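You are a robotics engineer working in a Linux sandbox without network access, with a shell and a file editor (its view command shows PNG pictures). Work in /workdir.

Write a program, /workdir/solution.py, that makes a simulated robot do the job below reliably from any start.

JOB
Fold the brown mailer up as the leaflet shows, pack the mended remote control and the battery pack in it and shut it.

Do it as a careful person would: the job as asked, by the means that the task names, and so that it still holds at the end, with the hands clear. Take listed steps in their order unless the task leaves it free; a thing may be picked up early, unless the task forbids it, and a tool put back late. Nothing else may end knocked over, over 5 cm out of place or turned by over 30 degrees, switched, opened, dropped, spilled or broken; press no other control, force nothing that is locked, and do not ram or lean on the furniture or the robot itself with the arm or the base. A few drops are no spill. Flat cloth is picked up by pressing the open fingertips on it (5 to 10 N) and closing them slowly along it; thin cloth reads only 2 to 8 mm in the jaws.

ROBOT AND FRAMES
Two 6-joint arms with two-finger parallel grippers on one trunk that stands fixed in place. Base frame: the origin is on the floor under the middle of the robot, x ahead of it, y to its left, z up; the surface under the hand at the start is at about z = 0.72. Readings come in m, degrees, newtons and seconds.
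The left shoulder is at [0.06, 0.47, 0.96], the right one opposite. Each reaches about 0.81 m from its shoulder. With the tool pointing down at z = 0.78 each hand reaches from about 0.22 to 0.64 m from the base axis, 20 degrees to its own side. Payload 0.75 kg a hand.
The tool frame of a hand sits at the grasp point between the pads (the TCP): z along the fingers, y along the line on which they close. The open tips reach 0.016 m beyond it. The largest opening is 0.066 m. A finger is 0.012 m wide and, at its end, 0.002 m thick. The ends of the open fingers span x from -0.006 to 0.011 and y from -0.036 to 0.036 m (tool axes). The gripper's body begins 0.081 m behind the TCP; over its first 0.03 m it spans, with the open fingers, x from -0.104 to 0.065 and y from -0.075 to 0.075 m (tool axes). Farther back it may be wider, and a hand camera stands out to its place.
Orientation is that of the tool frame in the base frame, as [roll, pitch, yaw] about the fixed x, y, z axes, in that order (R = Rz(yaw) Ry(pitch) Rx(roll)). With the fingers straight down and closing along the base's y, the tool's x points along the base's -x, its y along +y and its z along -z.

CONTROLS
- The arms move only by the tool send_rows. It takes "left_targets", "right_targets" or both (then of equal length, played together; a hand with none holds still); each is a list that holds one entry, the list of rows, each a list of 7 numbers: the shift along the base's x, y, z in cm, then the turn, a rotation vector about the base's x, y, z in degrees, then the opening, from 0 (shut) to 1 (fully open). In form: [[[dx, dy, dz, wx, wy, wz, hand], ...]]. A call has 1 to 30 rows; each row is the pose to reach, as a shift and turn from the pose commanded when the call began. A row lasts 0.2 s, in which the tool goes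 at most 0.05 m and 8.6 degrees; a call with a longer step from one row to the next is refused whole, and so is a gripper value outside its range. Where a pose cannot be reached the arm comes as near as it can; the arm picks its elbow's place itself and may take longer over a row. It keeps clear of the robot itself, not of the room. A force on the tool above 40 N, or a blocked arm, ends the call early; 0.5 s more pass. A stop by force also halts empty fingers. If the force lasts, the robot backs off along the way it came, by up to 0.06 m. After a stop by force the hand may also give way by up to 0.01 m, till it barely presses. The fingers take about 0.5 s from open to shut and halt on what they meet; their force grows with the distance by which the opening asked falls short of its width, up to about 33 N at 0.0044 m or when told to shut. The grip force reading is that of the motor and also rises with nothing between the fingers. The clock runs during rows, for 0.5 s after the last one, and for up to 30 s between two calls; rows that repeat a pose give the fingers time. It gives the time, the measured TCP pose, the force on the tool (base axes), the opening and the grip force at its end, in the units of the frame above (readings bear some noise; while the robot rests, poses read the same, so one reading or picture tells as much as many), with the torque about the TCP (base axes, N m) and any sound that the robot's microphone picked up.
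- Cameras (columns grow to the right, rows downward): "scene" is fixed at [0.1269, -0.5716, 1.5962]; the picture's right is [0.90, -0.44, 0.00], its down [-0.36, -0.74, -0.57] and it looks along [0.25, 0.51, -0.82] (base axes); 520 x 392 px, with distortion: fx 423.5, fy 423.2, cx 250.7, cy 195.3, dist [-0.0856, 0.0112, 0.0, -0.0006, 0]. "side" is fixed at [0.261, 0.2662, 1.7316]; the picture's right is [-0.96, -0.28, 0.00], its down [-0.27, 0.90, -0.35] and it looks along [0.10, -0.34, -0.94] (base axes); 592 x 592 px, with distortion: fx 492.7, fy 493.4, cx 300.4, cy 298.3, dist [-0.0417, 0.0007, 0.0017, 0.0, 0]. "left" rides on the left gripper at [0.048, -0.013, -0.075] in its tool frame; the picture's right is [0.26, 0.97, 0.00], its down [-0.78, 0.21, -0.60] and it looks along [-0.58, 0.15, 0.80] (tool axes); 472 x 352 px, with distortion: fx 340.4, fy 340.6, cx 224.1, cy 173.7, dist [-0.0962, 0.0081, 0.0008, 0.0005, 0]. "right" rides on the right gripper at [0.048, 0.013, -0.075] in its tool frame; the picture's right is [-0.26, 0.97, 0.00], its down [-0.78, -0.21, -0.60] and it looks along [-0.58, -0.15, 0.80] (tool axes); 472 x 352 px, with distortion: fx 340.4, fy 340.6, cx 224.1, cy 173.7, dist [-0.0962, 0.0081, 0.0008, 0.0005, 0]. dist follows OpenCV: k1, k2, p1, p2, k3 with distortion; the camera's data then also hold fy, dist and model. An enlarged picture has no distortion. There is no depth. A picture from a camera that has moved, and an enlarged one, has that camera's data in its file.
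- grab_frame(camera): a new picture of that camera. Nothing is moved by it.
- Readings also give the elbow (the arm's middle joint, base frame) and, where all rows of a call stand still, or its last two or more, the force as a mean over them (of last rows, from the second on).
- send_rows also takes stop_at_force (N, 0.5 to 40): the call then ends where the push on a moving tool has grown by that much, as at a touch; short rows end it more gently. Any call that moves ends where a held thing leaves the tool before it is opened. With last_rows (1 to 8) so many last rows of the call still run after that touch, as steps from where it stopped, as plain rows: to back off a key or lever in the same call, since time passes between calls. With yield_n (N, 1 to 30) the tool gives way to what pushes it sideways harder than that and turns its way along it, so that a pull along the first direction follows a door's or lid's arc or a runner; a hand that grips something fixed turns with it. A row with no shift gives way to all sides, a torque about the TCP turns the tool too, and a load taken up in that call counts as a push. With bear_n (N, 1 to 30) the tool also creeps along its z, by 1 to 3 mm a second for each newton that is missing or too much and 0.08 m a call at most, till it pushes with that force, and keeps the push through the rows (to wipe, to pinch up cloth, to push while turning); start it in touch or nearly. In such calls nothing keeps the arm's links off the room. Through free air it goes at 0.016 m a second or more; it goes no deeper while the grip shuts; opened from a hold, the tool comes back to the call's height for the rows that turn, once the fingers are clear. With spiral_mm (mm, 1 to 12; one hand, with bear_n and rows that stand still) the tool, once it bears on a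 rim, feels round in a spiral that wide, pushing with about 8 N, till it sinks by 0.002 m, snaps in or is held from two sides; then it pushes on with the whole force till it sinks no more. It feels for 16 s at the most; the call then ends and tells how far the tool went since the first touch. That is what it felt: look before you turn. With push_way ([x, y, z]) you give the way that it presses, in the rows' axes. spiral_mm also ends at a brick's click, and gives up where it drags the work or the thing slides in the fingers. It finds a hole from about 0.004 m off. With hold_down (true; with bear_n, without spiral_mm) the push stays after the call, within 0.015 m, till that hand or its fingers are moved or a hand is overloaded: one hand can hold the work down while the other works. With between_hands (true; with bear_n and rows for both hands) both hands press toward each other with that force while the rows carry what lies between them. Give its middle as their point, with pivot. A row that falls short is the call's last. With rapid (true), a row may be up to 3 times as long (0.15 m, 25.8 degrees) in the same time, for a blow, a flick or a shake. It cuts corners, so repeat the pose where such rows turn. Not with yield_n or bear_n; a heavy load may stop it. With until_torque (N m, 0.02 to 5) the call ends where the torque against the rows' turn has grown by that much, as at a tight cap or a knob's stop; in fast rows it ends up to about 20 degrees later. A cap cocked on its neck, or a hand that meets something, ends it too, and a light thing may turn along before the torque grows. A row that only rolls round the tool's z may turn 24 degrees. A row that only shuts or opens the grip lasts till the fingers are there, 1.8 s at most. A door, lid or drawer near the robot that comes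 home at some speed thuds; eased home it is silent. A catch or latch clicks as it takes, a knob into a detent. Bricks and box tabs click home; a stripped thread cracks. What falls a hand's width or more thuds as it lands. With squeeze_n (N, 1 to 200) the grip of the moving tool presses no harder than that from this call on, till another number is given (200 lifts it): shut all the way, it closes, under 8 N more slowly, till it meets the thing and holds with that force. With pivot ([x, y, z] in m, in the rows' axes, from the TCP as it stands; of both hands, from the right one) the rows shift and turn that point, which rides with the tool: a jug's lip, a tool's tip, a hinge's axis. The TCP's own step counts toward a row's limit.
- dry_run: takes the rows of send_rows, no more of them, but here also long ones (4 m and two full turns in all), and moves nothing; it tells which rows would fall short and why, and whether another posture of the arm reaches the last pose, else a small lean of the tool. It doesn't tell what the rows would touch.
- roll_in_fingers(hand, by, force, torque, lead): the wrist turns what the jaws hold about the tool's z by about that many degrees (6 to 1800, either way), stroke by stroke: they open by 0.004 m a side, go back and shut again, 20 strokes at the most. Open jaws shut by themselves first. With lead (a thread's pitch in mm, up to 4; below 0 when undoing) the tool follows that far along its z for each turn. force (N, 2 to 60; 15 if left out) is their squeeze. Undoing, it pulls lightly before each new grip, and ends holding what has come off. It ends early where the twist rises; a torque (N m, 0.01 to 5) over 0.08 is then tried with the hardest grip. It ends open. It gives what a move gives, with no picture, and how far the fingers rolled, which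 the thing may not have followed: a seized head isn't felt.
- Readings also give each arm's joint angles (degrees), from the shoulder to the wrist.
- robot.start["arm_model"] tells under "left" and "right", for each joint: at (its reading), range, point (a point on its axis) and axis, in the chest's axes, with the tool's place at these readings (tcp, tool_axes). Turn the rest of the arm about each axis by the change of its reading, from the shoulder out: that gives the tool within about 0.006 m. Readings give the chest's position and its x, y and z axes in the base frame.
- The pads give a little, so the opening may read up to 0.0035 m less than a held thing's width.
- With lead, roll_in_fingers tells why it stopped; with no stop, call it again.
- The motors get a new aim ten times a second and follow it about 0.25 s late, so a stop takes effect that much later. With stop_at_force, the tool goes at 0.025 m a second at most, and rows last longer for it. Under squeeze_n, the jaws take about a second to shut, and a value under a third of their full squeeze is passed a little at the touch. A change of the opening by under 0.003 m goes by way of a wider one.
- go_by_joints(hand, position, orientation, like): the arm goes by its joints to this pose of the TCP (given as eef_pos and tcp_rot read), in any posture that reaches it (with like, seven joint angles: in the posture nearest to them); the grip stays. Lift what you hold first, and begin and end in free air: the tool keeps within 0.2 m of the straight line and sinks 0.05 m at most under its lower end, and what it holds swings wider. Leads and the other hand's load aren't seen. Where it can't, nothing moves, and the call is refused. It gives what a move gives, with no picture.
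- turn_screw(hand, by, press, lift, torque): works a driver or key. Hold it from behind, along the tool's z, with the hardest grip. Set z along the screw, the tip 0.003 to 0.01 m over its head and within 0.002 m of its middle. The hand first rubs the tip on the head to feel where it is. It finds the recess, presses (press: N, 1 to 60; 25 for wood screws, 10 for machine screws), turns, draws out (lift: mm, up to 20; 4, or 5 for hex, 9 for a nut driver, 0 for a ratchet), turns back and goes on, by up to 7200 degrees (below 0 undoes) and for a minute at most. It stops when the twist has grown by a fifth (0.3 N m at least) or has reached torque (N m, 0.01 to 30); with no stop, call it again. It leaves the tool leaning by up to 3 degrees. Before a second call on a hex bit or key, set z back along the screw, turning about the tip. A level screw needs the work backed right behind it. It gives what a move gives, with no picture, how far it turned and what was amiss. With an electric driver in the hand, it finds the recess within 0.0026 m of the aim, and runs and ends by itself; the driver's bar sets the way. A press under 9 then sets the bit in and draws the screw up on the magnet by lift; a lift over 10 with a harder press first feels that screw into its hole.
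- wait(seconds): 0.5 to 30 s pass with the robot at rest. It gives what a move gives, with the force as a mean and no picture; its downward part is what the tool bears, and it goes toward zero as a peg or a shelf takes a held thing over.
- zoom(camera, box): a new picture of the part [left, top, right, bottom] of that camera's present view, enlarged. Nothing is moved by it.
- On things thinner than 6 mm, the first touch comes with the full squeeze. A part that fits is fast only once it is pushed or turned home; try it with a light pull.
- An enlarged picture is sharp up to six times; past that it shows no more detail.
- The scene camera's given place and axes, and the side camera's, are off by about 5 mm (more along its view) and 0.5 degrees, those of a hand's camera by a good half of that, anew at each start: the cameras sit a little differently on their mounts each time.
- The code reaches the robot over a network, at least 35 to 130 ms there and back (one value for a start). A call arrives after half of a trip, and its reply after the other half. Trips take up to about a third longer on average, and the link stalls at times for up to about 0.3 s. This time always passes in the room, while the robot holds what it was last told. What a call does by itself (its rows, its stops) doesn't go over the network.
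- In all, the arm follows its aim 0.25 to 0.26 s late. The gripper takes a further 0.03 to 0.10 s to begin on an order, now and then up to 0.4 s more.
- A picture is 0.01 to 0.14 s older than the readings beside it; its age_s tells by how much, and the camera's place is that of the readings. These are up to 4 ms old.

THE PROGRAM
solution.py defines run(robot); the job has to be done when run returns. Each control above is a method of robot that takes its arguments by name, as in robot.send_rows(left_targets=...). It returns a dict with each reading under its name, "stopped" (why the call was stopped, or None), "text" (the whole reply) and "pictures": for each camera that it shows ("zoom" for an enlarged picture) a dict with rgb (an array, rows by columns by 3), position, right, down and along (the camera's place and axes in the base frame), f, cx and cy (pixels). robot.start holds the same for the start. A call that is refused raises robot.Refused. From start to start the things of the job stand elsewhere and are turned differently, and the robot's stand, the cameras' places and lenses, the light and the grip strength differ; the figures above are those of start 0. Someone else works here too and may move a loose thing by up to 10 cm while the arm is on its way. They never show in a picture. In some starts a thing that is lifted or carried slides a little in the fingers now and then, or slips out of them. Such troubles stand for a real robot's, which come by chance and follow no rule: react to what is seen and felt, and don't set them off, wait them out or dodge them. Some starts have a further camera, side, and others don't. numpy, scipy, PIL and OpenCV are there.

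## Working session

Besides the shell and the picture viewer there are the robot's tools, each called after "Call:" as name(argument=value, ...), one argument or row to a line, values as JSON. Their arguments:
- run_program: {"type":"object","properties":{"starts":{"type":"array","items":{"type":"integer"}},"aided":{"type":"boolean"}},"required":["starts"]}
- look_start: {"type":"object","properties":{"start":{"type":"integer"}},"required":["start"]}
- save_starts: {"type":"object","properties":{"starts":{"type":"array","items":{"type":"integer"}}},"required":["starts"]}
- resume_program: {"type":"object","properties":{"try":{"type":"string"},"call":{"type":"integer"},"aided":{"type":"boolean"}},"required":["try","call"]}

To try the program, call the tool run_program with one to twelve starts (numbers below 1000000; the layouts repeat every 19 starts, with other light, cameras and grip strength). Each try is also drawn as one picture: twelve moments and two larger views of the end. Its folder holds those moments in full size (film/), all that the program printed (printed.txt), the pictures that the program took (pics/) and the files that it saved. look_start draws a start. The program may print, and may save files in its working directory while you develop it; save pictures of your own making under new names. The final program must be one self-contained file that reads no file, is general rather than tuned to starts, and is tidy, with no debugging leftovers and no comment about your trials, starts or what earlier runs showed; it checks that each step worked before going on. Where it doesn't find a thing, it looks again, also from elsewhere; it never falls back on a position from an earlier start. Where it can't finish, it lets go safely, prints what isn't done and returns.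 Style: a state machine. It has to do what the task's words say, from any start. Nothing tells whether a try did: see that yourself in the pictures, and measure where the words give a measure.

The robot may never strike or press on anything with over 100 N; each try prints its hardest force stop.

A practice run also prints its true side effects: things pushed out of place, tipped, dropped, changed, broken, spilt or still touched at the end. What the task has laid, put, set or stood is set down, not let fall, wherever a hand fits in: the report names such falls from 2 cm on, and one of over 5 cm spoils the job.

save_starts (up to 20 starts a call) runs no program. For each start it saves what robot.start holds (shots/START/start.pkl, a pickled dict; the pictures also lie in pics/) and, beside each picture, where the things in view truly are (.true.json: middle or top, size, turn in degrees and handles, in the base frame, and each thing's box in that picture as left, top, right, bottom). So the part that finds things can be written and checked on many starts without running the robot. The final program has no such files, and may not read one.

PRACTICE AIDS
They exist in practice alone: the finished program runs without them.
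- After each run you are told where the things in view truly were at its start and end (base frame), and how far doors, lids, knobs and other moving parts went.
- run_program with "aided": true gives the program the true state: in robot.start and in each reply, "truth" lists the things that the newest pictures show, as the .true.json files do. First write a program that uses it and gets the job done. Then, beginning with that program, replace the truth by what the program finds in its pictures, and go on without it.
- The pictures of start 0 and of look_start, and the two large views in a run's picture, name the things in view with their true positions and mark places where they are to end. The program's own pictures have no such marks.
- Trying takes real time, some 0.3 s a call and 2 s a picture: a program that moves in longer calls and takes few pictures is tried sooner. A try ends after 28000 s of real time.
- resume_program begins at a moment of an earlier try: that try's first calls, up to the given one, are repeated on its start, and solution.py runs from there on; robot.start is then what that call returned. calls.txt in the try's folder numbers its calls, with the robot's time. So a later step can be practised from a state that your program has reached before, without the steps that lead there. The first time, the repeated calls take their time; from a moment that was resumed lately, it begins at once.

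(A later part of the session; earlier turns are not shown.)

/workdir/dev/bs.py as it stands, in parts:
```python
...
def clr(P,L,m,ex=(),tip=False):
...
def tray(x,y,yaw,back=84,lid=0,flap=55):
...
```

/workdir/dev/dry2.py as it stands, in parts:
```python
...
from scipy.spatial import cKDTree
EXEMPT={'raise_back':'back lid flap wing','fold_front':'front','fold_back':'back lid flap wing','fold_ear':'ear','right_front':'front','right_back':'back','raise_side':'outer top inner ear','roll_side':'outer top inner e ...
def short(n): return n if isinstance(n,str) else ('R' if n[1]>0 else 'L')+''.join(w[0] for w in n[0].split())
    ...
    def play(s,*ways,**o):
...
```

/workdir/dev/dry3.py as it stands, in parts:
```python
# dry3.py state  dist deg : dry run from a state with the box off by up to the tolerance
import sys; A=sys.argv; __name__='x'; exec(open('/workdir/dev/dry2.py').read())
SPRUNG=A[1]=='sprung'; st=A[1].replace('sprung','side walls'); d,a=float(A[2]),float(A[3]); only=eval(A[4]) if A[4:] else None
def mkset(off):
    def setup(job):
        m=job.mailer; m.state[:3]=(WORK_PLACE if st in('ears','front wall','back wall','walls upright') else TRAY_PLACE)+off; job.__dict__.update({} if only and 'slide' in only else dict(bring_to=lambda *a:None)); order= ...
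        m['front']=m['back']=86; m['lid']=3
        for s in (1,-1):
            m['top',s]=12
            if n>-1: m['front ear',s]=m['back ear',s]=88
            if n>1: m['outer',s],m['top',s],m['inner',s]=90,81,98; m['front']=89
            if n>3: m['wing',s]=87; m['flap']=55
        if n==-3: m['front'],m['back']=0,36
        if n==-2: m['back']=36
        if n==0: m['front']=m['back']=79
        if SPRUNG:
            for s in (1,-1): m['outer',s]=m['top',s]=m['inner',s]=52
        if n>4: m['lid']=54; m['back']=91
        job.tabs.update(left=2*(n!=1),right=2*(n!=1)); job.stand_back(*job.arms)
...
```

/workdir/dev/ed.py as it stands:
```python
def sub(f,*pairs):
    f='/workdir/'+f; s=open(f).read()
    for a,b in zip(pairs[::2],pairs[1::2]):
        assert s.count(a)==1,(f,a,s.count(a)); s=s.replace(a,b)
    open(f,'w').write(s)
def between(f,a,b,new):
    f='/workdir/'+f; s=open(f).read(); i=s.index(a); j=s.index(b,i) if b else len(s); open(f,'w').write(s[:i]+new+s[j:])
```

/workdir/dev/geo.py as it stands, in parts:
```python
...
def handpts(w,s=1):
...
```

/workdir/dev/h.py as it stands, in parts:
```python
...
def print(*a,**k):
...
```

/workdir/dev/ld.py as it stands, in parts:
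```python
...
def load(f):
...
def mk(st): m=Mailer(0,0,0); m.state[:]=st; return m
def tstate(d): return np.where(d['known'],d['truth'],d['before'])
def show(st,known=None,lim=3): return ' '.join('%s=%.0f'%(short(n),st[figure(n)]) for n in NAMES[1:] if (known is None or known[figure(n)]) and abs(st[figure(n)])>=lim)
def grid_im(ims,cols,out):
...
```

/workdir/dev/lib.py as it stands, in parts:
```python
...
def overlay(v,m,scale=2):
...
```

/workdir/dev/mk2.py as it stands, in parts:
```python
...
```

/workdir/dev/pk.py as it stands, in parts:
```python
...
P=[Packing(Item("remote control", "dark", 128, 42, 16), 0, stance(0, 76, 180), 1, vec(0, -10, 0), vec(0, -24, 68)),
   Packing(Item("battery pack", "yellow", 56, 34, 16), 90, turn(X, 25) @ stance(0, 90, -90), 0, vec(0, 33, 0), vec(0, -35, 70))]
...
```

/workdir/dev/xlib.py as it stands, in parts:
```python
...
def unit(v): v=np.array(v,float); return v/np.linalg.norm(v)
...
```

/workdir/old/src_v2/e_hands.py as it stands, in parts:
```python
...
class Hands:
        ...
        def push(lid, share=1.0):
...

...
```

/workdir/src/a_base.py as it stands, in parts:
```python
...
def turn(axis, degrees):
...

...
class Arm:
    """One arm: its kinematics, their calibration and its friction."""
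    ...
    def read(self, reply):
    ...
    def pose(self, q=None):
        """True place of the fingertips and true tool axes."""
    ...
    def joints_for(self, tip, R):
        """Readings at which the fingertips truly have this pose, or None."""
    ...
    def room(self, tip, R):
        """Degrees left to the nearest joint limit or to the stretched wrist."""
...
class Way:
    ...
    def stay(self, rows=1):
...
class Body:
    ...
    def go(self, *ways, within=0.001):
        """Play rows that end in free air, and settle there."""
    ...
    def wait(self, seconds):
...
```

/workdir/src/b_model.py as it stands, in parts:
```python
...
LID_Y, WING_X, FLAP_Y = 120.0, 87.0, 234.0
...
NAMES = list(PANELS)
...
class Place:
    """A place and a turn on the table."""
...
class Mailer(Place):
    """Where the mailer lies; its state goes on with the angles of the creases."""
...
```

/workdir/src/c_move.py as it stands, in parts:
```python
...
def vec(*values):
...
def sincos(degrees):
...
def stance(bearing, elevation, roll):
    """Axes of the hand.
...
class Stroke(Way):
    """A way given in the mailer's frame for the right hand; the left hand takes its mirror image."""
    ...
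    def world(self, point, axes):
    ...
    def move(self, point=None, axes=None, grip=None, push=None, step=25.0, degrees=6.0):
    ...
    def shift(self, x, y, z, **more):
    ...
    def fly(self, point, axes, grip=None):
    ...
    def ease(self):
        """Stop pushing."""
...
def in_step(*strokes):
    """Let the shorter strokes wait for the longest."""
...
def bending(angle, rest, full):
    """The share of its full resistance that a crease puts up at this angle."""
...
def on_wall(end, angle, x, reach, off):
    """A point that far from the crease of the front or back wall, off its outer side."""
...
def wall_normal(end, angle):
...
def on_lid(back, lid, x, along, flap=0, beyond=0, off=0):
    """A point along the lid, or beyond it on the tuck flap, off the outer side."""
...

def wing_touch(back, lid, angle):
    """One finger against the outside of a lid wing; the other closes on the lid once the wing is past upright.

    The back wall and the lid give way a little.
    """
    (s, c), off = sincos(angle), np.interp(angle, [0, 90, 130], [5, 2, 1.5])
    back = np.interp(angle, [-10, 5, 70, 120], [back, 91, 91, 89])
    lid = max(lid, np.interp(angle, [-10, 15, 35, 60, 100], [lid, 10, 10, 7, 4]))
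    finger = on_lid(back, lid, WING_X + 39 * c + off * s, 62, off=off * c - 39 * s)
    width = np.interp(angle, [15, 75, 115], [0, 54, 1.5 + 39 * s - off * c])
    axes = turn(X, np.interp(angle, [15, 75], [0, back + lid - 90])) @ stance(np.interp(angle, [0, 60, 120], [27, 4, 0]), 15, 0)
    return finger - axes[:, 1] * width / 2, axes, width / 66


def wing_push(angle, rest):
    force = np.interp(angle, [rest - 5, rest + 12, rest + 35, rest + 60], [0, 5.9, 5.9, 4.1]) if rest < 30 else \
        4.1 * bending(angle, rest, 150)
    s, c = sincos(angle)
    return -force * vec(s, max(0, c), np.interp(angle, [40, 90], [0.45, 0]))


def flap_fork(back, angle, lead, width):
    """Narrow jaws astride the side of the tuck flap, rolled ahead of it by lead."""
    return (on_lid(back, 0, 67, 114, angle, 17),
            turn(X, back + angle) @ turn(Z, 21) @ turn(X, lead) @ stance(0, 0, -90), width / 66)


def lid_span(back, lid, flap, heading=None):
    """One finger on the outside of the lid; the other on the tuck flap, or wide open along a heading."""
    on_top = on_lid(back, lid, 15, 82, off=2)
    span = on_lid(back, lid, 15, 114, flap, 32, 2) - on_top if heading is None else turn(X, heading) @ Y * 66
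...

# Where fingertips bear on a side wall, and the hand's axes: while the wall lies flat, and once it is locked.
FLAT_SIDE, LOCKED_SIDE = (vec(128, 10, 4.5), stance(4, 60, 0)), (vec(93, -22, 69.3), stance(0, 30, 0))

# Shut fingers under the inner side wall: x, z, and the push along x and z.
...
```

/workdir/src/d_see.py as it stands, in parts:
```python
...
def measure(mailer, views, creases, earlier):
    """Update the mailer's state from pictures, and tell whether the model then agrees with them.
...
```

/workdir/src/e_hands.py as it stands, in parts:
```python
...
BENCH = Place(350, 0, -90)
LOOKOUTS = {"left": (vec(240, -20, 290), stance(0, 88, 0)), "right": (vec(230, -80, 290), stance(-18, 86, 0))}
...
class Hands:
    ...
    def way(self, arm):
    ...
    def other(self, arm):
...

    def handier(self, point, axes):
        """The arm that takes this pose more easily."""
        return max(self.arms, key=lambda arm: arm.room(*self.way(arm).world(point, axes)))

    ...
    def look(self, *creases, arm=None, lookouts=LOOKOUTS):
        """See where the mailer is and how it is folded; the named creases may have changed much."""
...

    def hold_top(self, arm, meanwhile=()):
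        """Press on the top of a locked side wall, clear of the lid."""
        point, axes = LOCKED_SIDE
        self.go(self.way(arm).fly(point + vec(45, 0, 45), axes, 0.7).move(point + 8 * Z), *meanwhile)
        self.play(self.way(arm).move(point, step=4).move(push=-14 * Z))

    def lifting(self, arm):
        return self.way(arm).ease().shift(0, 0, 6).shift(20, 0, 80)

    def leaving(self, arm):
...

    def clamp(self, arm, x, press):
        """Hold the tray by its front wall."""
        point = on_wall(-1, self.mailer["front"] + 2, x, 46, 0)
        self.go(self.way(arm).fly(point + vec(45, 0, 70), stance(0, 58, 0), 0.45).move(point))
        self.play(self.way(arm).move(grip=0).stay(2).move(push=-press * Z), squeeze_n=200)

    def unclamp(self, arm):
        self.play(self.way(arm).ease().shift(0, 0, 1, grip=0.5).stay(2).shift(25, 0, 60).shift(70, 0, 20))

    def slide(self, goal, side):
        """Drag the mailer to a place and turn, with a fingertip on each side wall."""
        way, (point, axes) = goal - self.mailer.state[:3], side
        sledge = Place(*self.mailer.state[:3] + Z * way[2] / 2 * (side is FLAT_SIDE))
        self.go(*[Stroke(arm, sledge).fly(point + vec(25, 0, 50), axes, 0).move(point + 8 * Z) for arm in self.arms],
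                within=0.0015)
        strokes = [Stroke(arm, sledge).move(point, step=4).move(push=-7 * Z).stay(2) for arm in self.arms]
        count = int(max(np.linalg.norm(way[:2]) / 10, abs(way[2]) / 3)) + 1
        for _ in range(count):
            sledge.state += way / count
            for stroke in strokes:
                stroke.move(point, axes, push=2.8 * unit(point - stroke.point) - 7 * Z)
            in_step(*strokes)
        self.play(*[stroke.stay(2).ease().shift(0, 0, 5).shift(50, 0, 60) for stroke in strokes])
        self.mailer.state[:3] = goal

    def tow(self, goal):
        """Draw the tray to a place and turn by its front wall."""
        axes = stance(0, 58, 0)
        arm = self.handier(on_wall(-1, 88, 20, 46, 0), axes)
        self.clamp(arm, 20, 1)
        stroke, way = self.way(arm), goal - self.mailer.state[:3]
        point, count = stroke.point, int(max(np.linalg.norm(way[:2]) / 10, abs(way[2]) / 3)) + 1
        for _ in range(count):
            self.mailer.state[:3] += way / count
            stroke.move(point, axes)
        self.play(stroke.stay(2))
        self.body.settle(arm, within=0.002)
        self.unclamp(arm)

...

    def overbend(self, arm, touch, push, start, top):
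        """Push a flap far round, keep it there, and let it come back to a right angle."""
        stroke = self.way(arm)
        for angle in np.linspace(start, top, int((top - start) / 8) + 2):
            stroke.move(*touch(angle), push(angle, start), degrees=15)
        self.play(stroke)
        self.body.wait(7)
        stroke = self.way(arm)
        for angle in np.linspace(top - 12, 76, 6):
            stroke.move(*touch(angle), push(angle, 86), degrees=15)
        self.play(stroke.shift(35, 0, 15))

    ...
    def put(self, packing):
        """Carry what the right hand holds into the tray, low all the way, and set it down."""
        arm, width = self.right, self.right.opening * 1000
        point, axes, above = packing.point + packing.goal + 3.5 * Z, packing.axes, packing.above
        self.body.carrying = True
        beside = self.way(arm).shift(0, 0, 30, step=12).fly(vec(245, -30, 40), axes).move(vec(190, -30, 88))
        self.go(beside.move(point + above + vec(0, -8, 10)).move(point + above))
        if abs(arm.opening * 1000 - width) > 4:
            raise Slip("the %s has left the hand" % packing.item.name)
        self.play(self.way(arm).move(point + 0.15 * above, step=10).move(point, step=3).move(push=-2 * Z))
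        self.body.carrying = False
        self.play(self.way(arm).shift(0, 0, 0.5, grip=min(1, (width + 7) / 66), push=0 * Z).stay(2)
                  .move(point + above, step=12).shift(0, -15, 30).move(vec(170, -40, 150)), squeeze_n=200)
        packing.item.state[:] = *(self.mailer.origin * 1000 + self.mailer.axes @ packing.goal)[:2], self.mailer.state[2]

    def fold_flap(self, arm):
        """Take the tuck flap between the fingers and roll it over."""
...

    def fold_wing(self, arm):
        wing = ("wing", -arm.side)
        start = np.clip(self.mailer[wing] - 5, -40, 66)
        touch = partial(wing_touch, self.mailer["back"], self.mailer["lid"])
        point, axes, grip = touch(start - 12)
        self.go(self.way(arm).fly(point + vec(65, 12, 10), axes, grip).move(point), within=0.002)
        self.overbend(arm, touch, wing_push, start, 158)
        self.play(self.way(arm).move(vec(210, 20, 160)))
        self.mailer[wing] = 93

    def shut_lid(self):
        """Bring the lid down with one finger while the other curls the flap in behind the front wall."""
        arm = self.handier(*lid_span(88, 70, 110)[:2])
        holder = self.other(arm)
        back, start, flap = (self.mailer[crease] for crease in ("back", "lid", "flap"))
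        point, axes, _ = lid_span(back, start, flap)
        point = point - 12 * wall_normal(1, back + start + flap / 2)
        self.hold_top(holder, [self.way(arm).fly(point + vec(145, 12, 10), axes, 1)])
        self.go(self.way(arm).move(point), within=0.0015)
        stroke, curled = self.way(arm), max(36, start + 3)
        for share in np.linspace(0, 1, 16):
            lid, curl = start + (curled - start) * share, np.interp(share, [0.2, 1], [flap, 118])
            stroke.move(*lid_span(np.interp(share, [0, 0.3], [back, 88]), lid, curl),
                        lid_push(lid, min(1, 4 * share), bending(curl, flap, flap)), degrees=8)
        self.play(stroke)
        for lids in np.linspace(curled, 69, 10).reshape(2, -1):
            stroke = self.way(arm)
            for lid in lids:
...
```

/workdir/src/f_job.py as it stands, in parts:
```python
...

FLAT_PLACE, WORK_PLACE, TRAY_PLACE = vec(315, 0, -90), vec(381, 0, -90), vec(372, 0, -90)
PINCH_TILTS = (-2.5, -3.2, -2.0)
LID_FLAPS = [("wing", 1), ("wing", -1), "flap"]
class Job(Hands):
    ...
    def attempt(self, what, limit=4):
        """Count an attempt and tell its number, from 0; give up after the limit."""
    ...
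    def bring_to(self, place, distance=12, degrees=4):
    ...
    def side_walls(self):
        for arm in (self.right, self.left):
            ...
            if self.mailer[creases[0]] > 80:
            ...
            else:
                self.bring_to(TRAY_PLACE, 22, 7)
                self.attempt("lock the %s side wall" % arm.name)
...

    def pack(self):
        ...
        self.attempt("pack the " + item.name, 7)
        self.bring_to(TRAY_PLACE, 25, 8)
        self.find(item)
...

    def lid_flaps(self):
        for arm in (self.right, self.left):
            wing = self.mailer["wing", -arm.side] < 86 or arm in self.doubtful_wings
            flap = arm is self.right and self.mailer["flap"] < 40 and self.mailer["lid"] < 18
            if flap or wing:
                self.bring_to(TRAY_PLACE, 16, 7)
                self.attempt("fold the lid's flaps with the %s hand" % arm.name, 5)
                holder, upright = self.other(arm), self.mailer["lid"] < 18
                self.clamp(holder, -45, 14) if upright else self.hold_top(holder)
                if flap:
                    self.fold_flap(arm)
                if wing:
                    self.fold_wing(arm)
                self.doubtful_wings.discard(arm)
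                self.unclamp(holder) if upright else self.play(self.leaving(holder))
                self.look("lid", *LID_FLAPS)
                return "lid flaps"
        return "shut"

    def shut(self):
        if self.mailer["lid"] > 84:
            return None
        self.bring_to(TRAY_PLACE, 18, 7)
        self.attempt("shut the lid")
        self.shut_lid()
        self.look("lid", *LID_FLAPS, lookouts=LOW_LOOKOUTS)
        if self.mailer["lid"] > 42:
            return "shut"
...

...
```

View /workdir/view/z087.png

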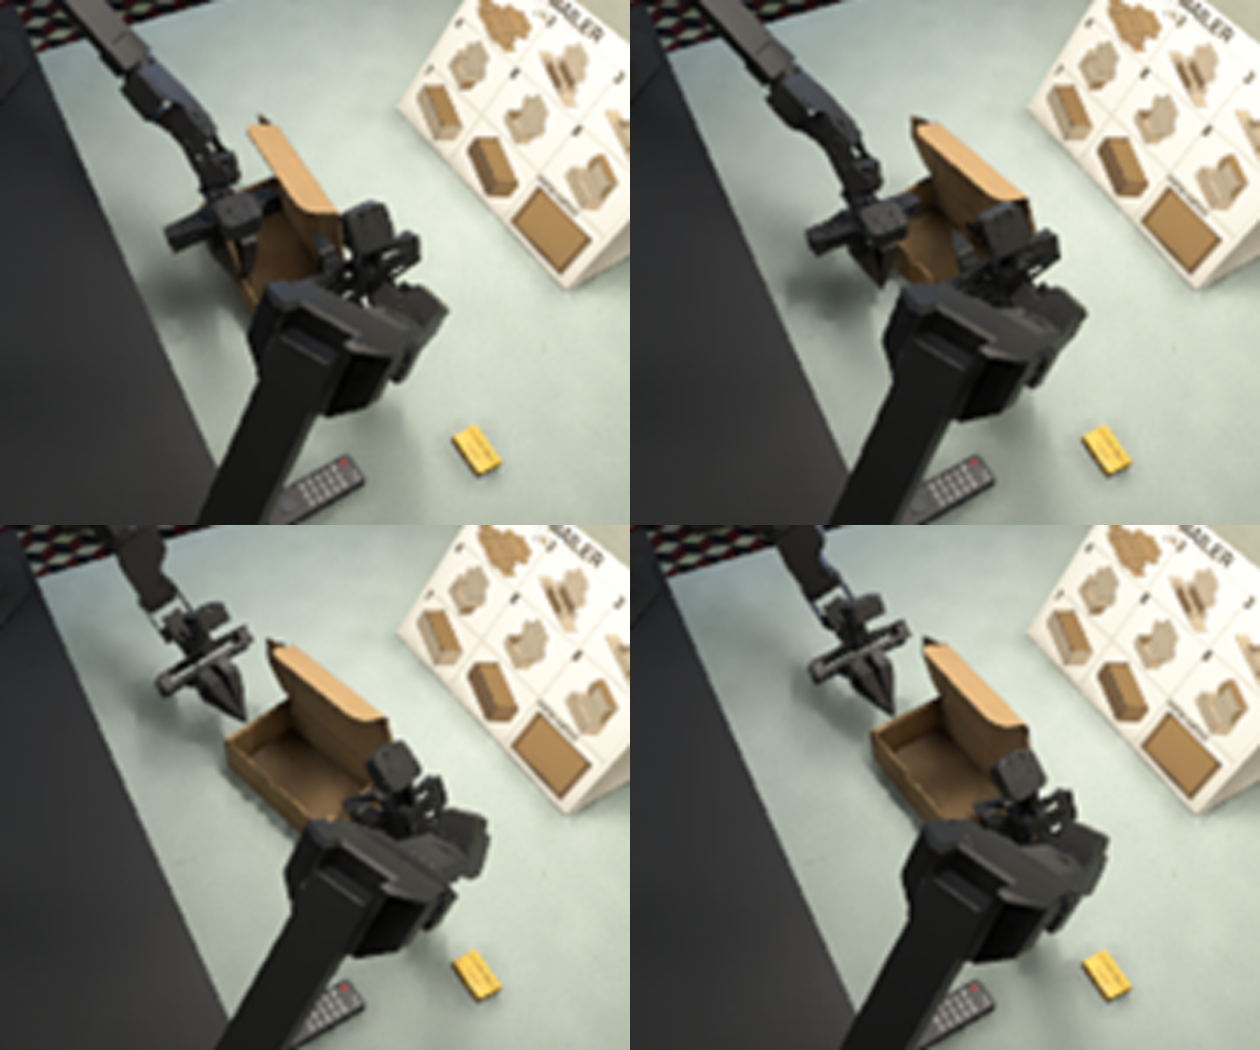

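```bash
cd /workdir && cat > /tmp/c2.py <<'E'
import sys; sys.argv=['x']; exec(open('/workdir/dev/bs.py').read())
arm=Arm('left',st)
for back,lid,flap in ((85,3,54),(91,0,53),(91,0,62),(88,12,62)):
  m=tray(372,0,-90,back,lid,flap); m['wing',-1]=1; m['front']=91
  for name in ('old','new'):
    arm.goal=arm.joints_for(*Stroke(arm,BENCH).world(*LOOKOUTS['left'])); point=on_wall(-1,90,-45,46,0)
    w=Stroke(arm,m)
    w=w.fly(point+vec(45,0,70),stance(0,58,0),0.45).move(point,step=8) if name=='old' else w.fly(point+vec(45,-35,60),stance(0,58,0),0.45).move(point+vec(20,-25,28),step=8).move(point+vec(12,0,24),step=8).move(point,step=8)
    out=[]
    for q,g,_ in w.rows:
        tip,R=arm.pose(q); P,L=handpts(30,-1); out.append(clr(tip*1000+P@R.T,L,m,('front',)))
    print(back,lid,flap,name,min(out),[int(o[0]) for o in out])
E
python3 /tmp/c2.py; cat > /tmp/c3.py <<'E'
exec(open('/workdir/dev/ld.py').read())
for f in ['087_start0/look06','087_start0/look07','087_start0/look17','087_start0/look22','086_start0/look19','086_start0/look20','085_start13/look33']:
    d=load('runs/'+f+'.pkl'); m=mk(d['before']); ok=measure(m,d['views'],('back','lid',*LID_FLAPS),d['earlier']); print(f,'truth',show(tstate(d),np.array([0,0,0]+[n in('back','lid',*LID_FLAPS) for n in NAMES[1:]],bool),0),'err',show(m.state-tstate(d),d['known'],2),m.q)
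    if '06' in f[-3:]: grid_im([overlay(v,m) for v in d['views']]+[overlay(v,mk(tstate(d))) for v in d['views']],2,'view/o087.png')
E
python3 /tmp/c3.py
```

```text
85 3 54 old (np.float64(10.7), 'flap', 'rail') [173, 111, 67, 37, 14, 10, 10, 10, 10, 10, 12, 16, 21, 51, 49, 48, 42]
85 3 54 new (np.float64(22.2), 'flap', 'rail') [180, 127, 92, 66, 46, 38, 46, 44, 42, 72, 67, 62, 57, 55, 54, 53, 22, 51, 51, 47, 42]
91 0 53 old (np.float64(-1.5), 'flap', 'rail') [168, 106, 57, 26, 11, -1, -1, 0, -1, 0, 1, 7, 12, 17, 22, 37, 37]
91 0 53 new (np.float64(13.4), 'flap', 'rail') [174, 122, 84, 55, 40, 25, 32, 30, 28, 27, 25, 25, 57, 22, 19, 16, 13, 18, 23, 37, 37]
91 0 62 old (np.float64(-1.5), 'flap', 'rail') [219, 128, 57, 25, 9, 0, -1, -1, -1, -1, 0, 0, 5, 11, 16, 22, 32]
91 0 62 new (np.float64(6.6), 'flap', 'rail') [228, 144, 84, 54, 40, 22, 27, 26, 24, 22, 21, 19, 19, 14, 10, 8, 6, 11, 17, 22, 32]
88 12 62 old (np.float64(-1.4), 'flap', 'fing') [177, 144, 51, 13, -1, -1, 0, -1, -1, -1, -1, -1, -1, -1, 4, 10, 14]
88 12 62 new (np.float64(-1.4), 'flap', 'rail') [186, 166, 86, 44, 28, 14, 9, 8, 6, 4, 3, 1, 0, 0, -1, -1, -1, 0, 4, 10, 14]
087_start0/look06 truth back=91 lid=-1 flap=53 Rw=22 Lw=1 err front=3 back=-5 lid=8 flap=-4 Rfe=-3 Ro=2 Lw=2 Lo=4 (882, np.float64(0.9682539682539683))
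087_start0/look07 truth back=91 lid=0 flap=61 Rw=29 Lw=1 err back=-4 lid=6 flap=-3 Rfe=-3 Rw=26 Lfe=-2 Lw=2 Lo=3 (743, np.float64(0.9784656796769852))
087_start0/look17 truth back=91 lid=-0 flap=62 Rw=29 Lw=1 err back=-4 lid=6 flap=-3 Rfe=-3 Ro=2 Rt=-4 Lfe=-2 Lo=3 Lt=-4 Li=3 (793, np.float64(0.9798234552332913))
087_start0/look22 truth back=91 lid=-0 flap=63 Rw=29 Lw=1 err back=-3 lid=5 flap=-3 Rfe=-3 Rw=13 Ro=2 Rt=-8 Lfe=-2 Lw=-2 Lo=3 Lt=-4 Li=4 (734, np.float64(0.9536784741144414))
086_start0/look19 truth back=84 lid=0 flap=61 Rw=84 Lw=1 err Rfe=-2 Rw=3 Lfe=-3 Lbe=-2 Lw=-5 Lo=3 (836, np.float64(0.9581339712918661))
086_start0/look20 truth back=84 lid=0 flap=60 Rw=84 Lw=89 err Rfe=-2 Rw=3 Lfe=-3 Lbe=-2 Lw=7 Lo=3 (893, np.float64(0.9529675251959686))
085_start13/look33 truth back=84 lid=4 flap=54 Rw=85 Lw=85 err Rfe=-4 Lfe=-4 Lbe=-7 Lw=4 (946, np.float64(0.9767441860465116))
```

```bash
cd /workdir
python3 - <<'E'
exec(open('dev/ed.py').read())
between('src/c_move.py','def wing_touch(','def flap_fork(','''def wing_touch(back, lid, angle):
    """Shut fingers against the outside of a lid wing; the back wall and the lid give way a little."""
    (s, c), off = sincos(angle), np.interp(angle, [0, 60, 125, 160], [7, 5, 5, 7])
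    back = np.interp(angle, [-10, 5, 70, 120], [back, 91, 91, 87])
    lid = np.interp(angle, [-10, 15, 35, 60, 100, 140], [lid, 10, 10, 7, 2, -2])
    point = on_lid(back, lid, WING_X + 39 * c + off * s, 60, off=off * c - 39 * s)
    return point, stance(np.interp(angle, [0, 60, 145], [26, 10, -8]), 15, -100), 0


def wing_push(angle, rest):
    force = np.interp(angle, [rest - 5, rest + 12, rest + 35, rest + 60], [0, 5.9, 5.9, 4.1]) if rest < 30 else \\
        4.1 * bending(angle, rest, 145)
    return -force * vec(*sincos(angle), np.interp(angle, [40, 90], [0.45, 0]))


def wing_pinch(lid, angle):
    """One finger against the outside of a lid wing; the other closes on the lid once the wing is past upright."""
    (s, c), off = sincos(angle), np.interp(angle, [60, 90, 130], [4, 2, 1.5])
    finger = on_lid(88, lid, WING_X + 36 * c + off * s, 64, off=off * c - 36 * s)
    width = np.interp(angle, [88, 120], [56, 1.5 + 36 * s - off * c])
    axes = turn(X, lid - 2) @ stance(0, 15, 0)
    return finger - axes[:, 1] * width / 2, axes, width / 66


def wing_squeeze(angle, rest):
    s, c = sincos(angle)
    return -4.4 * bending(angle, rest, 140) * vec(s, max(0, c), 0.2 * s)


''')
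sub('src/c_move.py','''# Where fingertips bear on a side wall, and the hand's axes: while the wall lies flat, and once it is locked.
FLAT_SIDE, LOCKED_SIDE = (vec(128, 10, 4.5), stance(4, 60, 0)), (vec(93, -22, 69.3), stance(0, 30, 0))
''','''# To slide the mailer by a side wall, flat or locked: the fingertips' place, the hand's axes and its push.
FLAT_SIDE = vec(128, 10, 4.5), stance(4, 60, 0), -7 * Z
LOCKED_SIDE = vec(103, 0, 30), stance(0, 42, 0), -4 * X
''')
between('src/e_hands.py','    def hold_top(','    def lifting(','''    def hold_top(self, arm, meanwhile=()):
        """Press on the top of a locked side wall, clear of the lid."""
        point = vec(93, -22, 69.3)
        self.go(self.way(arm).fly(point + vec(45, 0, 45), stance(0, 30, 0), 0.7).move(point + 8 * Z), *meanwhile)
        self.play(self.way(arm).move(point, step=4).move(push=-14 * Z))

''')
between('src/e_hands.py','    def clamp(','    def tow(','''    def clamp(self, arm, x, press):
        """Hold the tray by its front wall. The hand comes from the front, and so stays under a folded tuck flap."""
        point = on_wall(-1, self.mailer["front"] + 2, x, 46, 0)
        self.go(self.way(arm).fly(point + vec(45, -30, 70), stance(0, 58, 0), 0.45).move(point + vec(20, -22, 34))
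                .move(point + vec(13, 0, 27)).stay().move(point))
        self.play(self.way(arm).move(grip=0).stay(2).move(push=-press * Z), squeeze_n=200)

    def unclamp(self, arm):
        self.play(self.way(arm).ease().shift(0, 0, 1, grip=0.5).stay(2).shift(12, 0, 27).shift(8, -22, 8)
                  .shift(15, -8, 30).shift(60, 0, 15))

    def slide(self, goal, side):
        """Drag the mailer to a place and turn, with a fingertip on each side wall."""
        way, (point, axes, press), flat = goal - self.mailer.state[:3], side, side is FLAT_SIDE
        sledge, out = Place(*self.mailer.state[:3] + Z * way[2] / 2 * flat), -unit(press)
        self.go(*[Stroke(arm, sledge).fly(point + 25 * out + 30 * Z, axes, 0).move(point + 8 * out) for arm in self.arms],
                within=0.002)
        strokes = [Stroke(arm, sledge).move(point, step=4).move(push=press).stay(2) for arm in self.arms]
        count = int(max(np.linalg.norm(way[:2]) / 10, abs(way[2]) / 3)) + 1
        for _ in range(count):
            sledge.state += way / count
            for stroke in strokes:
                stroke.move(point, axes, push=press + (2.8 if flat else 0.4) * unit(point - stroke.point))
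            in_step(*strokes)
        self.play(*[stroke.stay(2).ease().shift(*6 * out).shift(40, 0, 60) for stroke in strokes])
        self.mailer.state[:3] = goal

''')
sub('src/e_hands.py','def overbend(self, arm, touch, push, start, top):','def overbend(self, arm, touch, push, start, top, seconds=7):','        self.body.wait(7)\n        stroke = self.way(arm)\n        for angle in np.linspace(top - 12','        self.body.wait(seconds)\n        stroke = self.way(arm)\n        for angle in np.linspace(top - 12')
between('src/e_hands.py','    def fold_wing(','    def shut_lid(','''    def fold_wing(self, arm):
        """Push a lid wing in."""
        wing = ("wing", -arm.side)
        start = np.clip(self.mailer[wing] - 5, -40, 15)
        touch = partial(wing_touch, self.mailer["back"], self.mailer["lid"])
        point, axes, _ = touch(start - 12)
        self.go(self.way(arm).fly(point + vec(65, 12, 10), axes, 0).move(point), within=0.002)
        self.overbend(arm, touch, wing_push, start, 136, 2)
        self.mailer[wing], self.mailer["lid"] = 72, 1

    def pinch_wing(self, arm):
        """Pinch a lid wing against the lid, so that it springs back to a little more than a right angle."""
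        touch = partial(wing_pinch, self.mailer["lid"])
        point, axes, grip = touch(52)
        self.go(self.way(arm).fly(point + vec(45, -10, 5), axes, grip).move(point), within=0.002)
        self.overbend(arm, touch, wing_squeeze, 70, 158)
        self.play(self.way(arm).move(vec(210, 20, 160)))
        self.mailer["wing", -arm.side] = 93

''')
between('src/f_job.py','    def lid_flaps(','    def shut(','''    def lid_flaps(self):
        for arm in self.arms:
            holder, upright = self.other(arm), self.mailer["lid"] < 18
            wing = upright and self.mailer["wing", -arm.side] < 66
            flap = upright and arm is self.right and self.mailer["flap"] < 40
            if not (flap or wing or self.mailer["wing", -arm.side] < 87 or arm in self.doubtful_wings):
                continue
            self.bring_to(TRAY_PLACE, 16, 7)
            self.attempt("fold the lid's flaps with the %s hand" % arm.name, 5)
            if flap or wing:
                self.clamp(holder, -45, 14)
                if flap:
                    self.fold_flap(arm)
                if wing:
                    self.fold_wing(arm)
                self.pinch_wing(arm)
                self.unclamp(holder)
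            else:
                self.hold_top(holder)
                self.pinch_wing(arm)
                self.play(self.leaving(holder))
            self.doubtful_wings.discard(arm)
            self.look("back", "lid", *LID_FLAPS)
            return "lid flaps"
        return "shut"

''')
sub('dev/dry2.py',"'fold_wing':'wing',","'fold_wing':'wing','pinch_wing':'wing lid',")
E
(python3 dev/dry3.py 'lid flaps' 16 7 "['fold_wing','pinch_wing','clamp','unclamp','fold_flap']" > /tmp/d1.txt 2>&1 & python3 dev/dry3.py 'shut' 50 15 "['slide']" > /tmp/d2.txt 2>&1; python3 dev/dry3.py 'side walls' 22 7 "['clamp','unclamp']" > /tmp/d3.txt 2>&1; wait); grep -v "^0 [0-9]* s" /tmp/d1.txt /tmp/d2.txt /tmp/d3.txt | grep -v ":The mailer\|) The mailer" | cut -c1-250
```

```text
/tmp/d3.txt:(22.0, 0, 7.0) 0 UNREACHABLE [('lid_flaps', 182), ('fold_wing', 400)] [ 11.9  72.   36.1  68.6 104.5 146.4] [ 11.5  69.5  41.7  69.9 102.8 139.2]
/tmp/d3.txt:lid flaps: the right arm cannot reach there
/tmp/d3.txt:Not done: dry; the steps from 'lid flaps' on are left.
/tmp/d3.txt:(22.0, 0, -7.0) 0 UNREACHABLE [('lid_flaps', 182), ('fold_wing', 400)] [ -11.9   71.    37.8  -68.4  104.2 -145.6] [ -12.1   67.4   42.6  -66.   103.4 -138.5]
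/tmp/d3.txt:lid flaps: the left arm cannot reach there
/tmp/d3.txt:Not done: dry; the steps from 'lid flaps' on are left.
/tmp/d3.txt:(0, 22.0, 7.0) 0 UNREACHABLE [('shut', 199), ('shut_lid', 421)] [ 30.9  73.1  29.1  80.8  89.9 149.7] [ 28.7  69.2  36.7  80.2  91.5 145.7]
/tmp/d3.txt:shut: the right arm cannot reach there
/tmp/d3.txt:Not done: dry; the steps from 'shut' on are left.
/tmp/d3.txt:(0, -22.0, -7.0) 0 UNREACHABLE [('shut', 199), ('shut_lid', 421)] [ -30.9   73.1   29.1  -80.8   89.9 -149.7] [ -28.7   69.2   36.7  -80.2   91.5 -145.7]
/tmp/d3.txt:shut: the left arm cannot reach there
/tmp/d3.txt:Not done: dry; the steps from 'shut' on are left.
```

```bash
cd /workdir && python3 - <<'E'
exec(open('dev/ed.py').read())
sub('src/e_hands.py','''    def handier(self, point, axes):
        """The arm that takes this pose more easily."""
        return max(self.arms, key=lambda arm: arm.room(*self.way(arm).world(point, axes)))''','''    def handier(self, *poses):
        """The arm that takes these poses more easily."""
        return max(self.arms, key=lambda arm: min(arm.room(*self.way(arm).world(*pose[:2])) for pose in poses))''',
'self.handier(on_wall(-1, 88, 20, 46, 0), axes)','self.handier((on_wall(-1, 88, 20, 46, 0), axes))',
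'''        arm = self.handier(*lid_span(88, 70, 110)[:2])
        holder = self.other(arm)
''','','''start + flap / 2)
''','''start + flap / 2)
        arm = self.handier((point, axes), lid_span(88, 70, 110))
        holder = self.other(arm)
''')
sub('src/f_job.py','vec(372, 0, -90)','vec(366, 0, -90)','self.bring_to(TRAY_PLACE, 22, 7)','self.bring_to(TRAY_PLACE, 25, 7)')
s=open('dev/dry3.py').read().replace("m['front']=m['back']=86; m['lid']=3","m['front']=86; m['back']=83; m['lid']=0").replace("m['wing',s]=87","m['wing',s]=93"); open('dev/dry3.py','w').write(s)
E
(python3 dev/dry3.py 'lid flaps' 16 7 "['fold_wing','pinch_wing','clamp','unclamp','fold_flap']" > /tmp/d1.txt 2>&1 ; python3 dev/dry3.py 'shut' 18 7  > /tmp/d2.txt 2>&1 ) & python3 dev/dry3.py 'side walls' 25 7 "['side_walls','pack']" > /tmp/d3.txt 2>&1; wait; grep -v "^0 [0-9]* s" /tmp/d1.txt /tmp/d2.txt /tmp/d3.txt | grep -v ":The mailer\|) The mailer" | grep -v "d3.*\(lid.flaps\|shut\)" | cut -c1-250; python3 dev/mk2.py NOTES=shut_lid,fold_wing,pinch_wing,press_side; cp -r src old/src_v5
```

```text
/tmp/d2.txt:(18.0, 0, 7.0) 0 shut>shut_lid 432 of 5 {'lroom': (0, 4, '[ -56.   33.  118. -175.   31.   38.]')}
/tmp/d2.txt:0 UNREACHABLE [('shut', 199), ('shut_lid', 437)] [ -57.5   34.2  118.8 -175.1   31.6   35.8] [ -56.1   33.4  118.1 -174.5   30.9   37.5]
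/tmp/d2.txt:shut: the left arm cannot reach there
/tmp/d2.txt:Not done: dry; the steps from 'shut' on are left.
/tmp/d2.txt:(18.0, 0, -7.0) 0 shut>shut_lid 432 of 5 {'rroom': (0, 4, '[ 56.  33. 118. 175.  31. -38.]')}
/tmp/d2.txt:0 UNREACHABLE [('shut', 199), ('shut_lid', 437)] [ 57.5  34.2 118.8 175.1  31.6 -35.8] [ 56.1  33.4 118.1 174.5  30.9 -37.5]
/tmp/d2.txt:shut: the right arm cannot reach there
/tmp/d2.txt:Not done: dry; the steps from 'shut' on are left.
/tmp/d3.txt:(25.0, 0, -7.0) 0 pack>put 370 of 27 {'rslab': (-5, 14, 'd405')}
/tmp/d3.txt:(-25.0, 0, -7.0) 0 pack>put 370 of 26 {'rslab': (-39, 13, 'd405')}
/tmp/d3.txt:(0, 25.0, -7.0) 0 pack>put 370 of 27 {'rslab': (-23, 14, 'd405')}
/tmp/d3.txt:(0, -25.0, -7.0) 0 pack>put 370 of 25 {'rslab': (-23, 12, 'd405')}
```

```bash
cd /workdir && cat > /tmp/c4.py <<'E'
import sys; sys.argv=['x']; exec(open('/workdir/dev/bs.py').read())
arm=Arm('right',st)
p,a,_=lid_span(83,0,55); p=p-12*wall_normal(1,83+27)
poses=[(p,a),lid_span(88,20,85),lid_span(88,36,118),lid_span(88,55,118),lid_span(88,62,118),lid_span(88,69,114),lid_span(88,71,0,212),lid_span(89,91,0,205)]
for dx,dy in ((0,0),(16,0),(-16,0),(0,16),(0,-16)):
  for da in (-7,0,7):
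    m=Mailer(366+dx,dy,-90+da); qs=[arm.joints_for(*Stroke(arm,m).world(*P[:2])) for P in poses]
    print(dx,dy,da,[int(arm.room(*Stroke(arm,m).world(*P[:2]))) for P in poses],'q4',[int(np.degrees(q[3])) if q is not None else None for q in qs],'q5',[int(np.degrees(q[4])) for q in qs[3:]])
E
python3 /tmp/c4.py
```

```text
0 0 -7 [19, 35, 21, 17, 5, -3, -4, 3] q4 [88, 84, 99, 151, 169, 178, 179, 171] q5 [22, 27, 32, 32, 32]
0 0 0 [13, 32, 28, 20, 23, 14, 13, 20] q4 [83, 77, 88, 131, 149, 160, 161, 154] q5 [25, 28, 32, 33, 34]
0 0 7 [6, 28, 35, 24, 25, 28, 29, 30] q4 [80, 71, 80, 114, 131, 143, 144, 138] q5 [30, 31, 34, 35, 36]
16 0 -7 [17, 33, 22, 16, 10, 0, 0, 7] q4 [87, 81, 95, 146, 164, 175, 175, 167] q5 [22, 26, 31, 31, 31]
16 0 0 [10, 30, 29, 20, 22, 18, 17, 24] q4 [82, 75, 85, 126, 145, 156, 157, 150] q5 [25, 28, 32, 32, 33]
16 0 7 [1, 25, 36, 24, 25, 28, 29, 29] q4 [80, 70, 77, 110, 127, 139, 140, 134] q5 [30, 31, 34, 34, 35]
-16 0 -7 [22, 37, 21, 17, 1, -2, -2, 0] q4 [89, 86, 103, 157, 173, -177, -177, 175] q5 [23, 28, 33, 34, 33]
-16 0 0 [16, 33, 27, 20, 20, 10, 9, 16] q4 [84, 78, 91, 136, 154, 164, 165, 158] q5 [26, 29, 33, 34, 35]
-16 0 7 [9, 30, 33, 24, 26, 27, 26, 30] q4 [80, 72, 82, 119, 136, 147, 148, 142] q5 [29, 31, 35, 36, 36]
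0 16 -7 [18, 34, 20, 15, 3, -4, -3, 1] q4 [88, 83, 98, 152, 171, -179, -178, 173] q5 [20, 25, 30, 30, 30]
0 16 0 [12, 30, 27, 18, 21, 12, 12, 19] q4 [84, 77, 87, 131, 150, 162, 162, 155] q5 [24, 26, 31, 31, 32]
0 16 7 [3, 26, 34, 23, 24, 27, 27, 28] q4 [80, 71, 79, 114, 132, 144, 145, 138] q5 [28, 29, 32, 33, 34]
0 -16 -7 [21, 36, 23, 18, 7, -1, -2, 4] q4 [87, 83, 100, 150, 167, 176, 177, 170] q5 [24, 29, 34, 34, 34]
0 -16 0 [15, 33, 29, 21, 24, 15, 14, 21] q4 [83, 77, 89, 131, 148, 159, 160, 153] q5 [27, 30, 34, 35, 36]
0 -16 7 [8, 29, 35, 26, 27, 30, 31, 32] q4 [79, 71, 80, 114, 131, 142, 143, 137] q5 [31, 33, 36, 37, 37]
```

```bash
cd /workdir && python3 - <<'E'
exec(open('dev/ed.py').read())
sub('src/e_hands.py','''    def handier(self, *poses):
        """The arm that takes these poses more easily."""
        return max(self.arms, key=lambda arm: min(arm.room(*self.way(arm).world(*pose[:2])) for pose in poses))''','''    def handier(self, point, axes):
        """The arm that takes this pose more easily."""
        return max(self.arms, key=lambda arm: arm.room(*self.way(arm).world(point, axes)))''',
'self.handier((on_wall(-1, 88, 20, 46, 0), axes))','self.handier(on_wall(-1, 88, 20, 46, 0), axes)',
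'''        arm = self.handier((point, axes), lid_span(88, 70, 110))
        holder = self.other(arm)
''','','''        back, start, flap = (self''','''        holder, arm = self.arms if self.mailer.state[2] > BENCH.state[2] else self.arms[::-1]
        back, start, flap = (self''',
'''        beside = self.way(arm).shift(0, 0, 30, step=12).fly(vec(245, -30, 40), axes).move(vec(190, -30, 88))
''','''        y = (point + above)[1] + 4
        beside = self.way(arm).shift(0, 0, 30, step=12).fly(vec(245, y, 40), axes).move(vec(190, y, 88))
''')
sub('src/f_job.py','TRAY_PLACE, 25, 8)','TRAY_PLACE, 15, 6)','TRAY_PLACE, 16, 7)','TRAY_PLACE, 17, 7)','TRAY_PLACE, 18, 7)','TRAY_PLACE, 17, 6)')
E
(python3 dev/dry3.py 'lid flaps' 17 6 > /tmp/d1.txt 2>&1 ; python3 dev/dry3.py 'retry' 17 6  > /tmp/d2.txt 2>&1 ) & python3 dev/dry3.py 'pack' 15 6 "['pack']" > /tmp/d3.txt 2>&1; wait; grep -v "^0 [0-9]* s" /tmp/d1.txt /tmp/d2.txt /tmp/d3.txt | grep -v ":The mailer\|) The mailer" | cut -c1-250; python3 dev/mk2.py NOTES=shut_lid,fold_wing,pinch_wing,press_side; rm -rf old/src_v5; cp -r src old/src_v5
```

```text
/tmp/d3.txt:(-15.0, 0, -6.0) 0 pack>put 371 of 27 {'rslab': (-8, 14, 'd405')}
```

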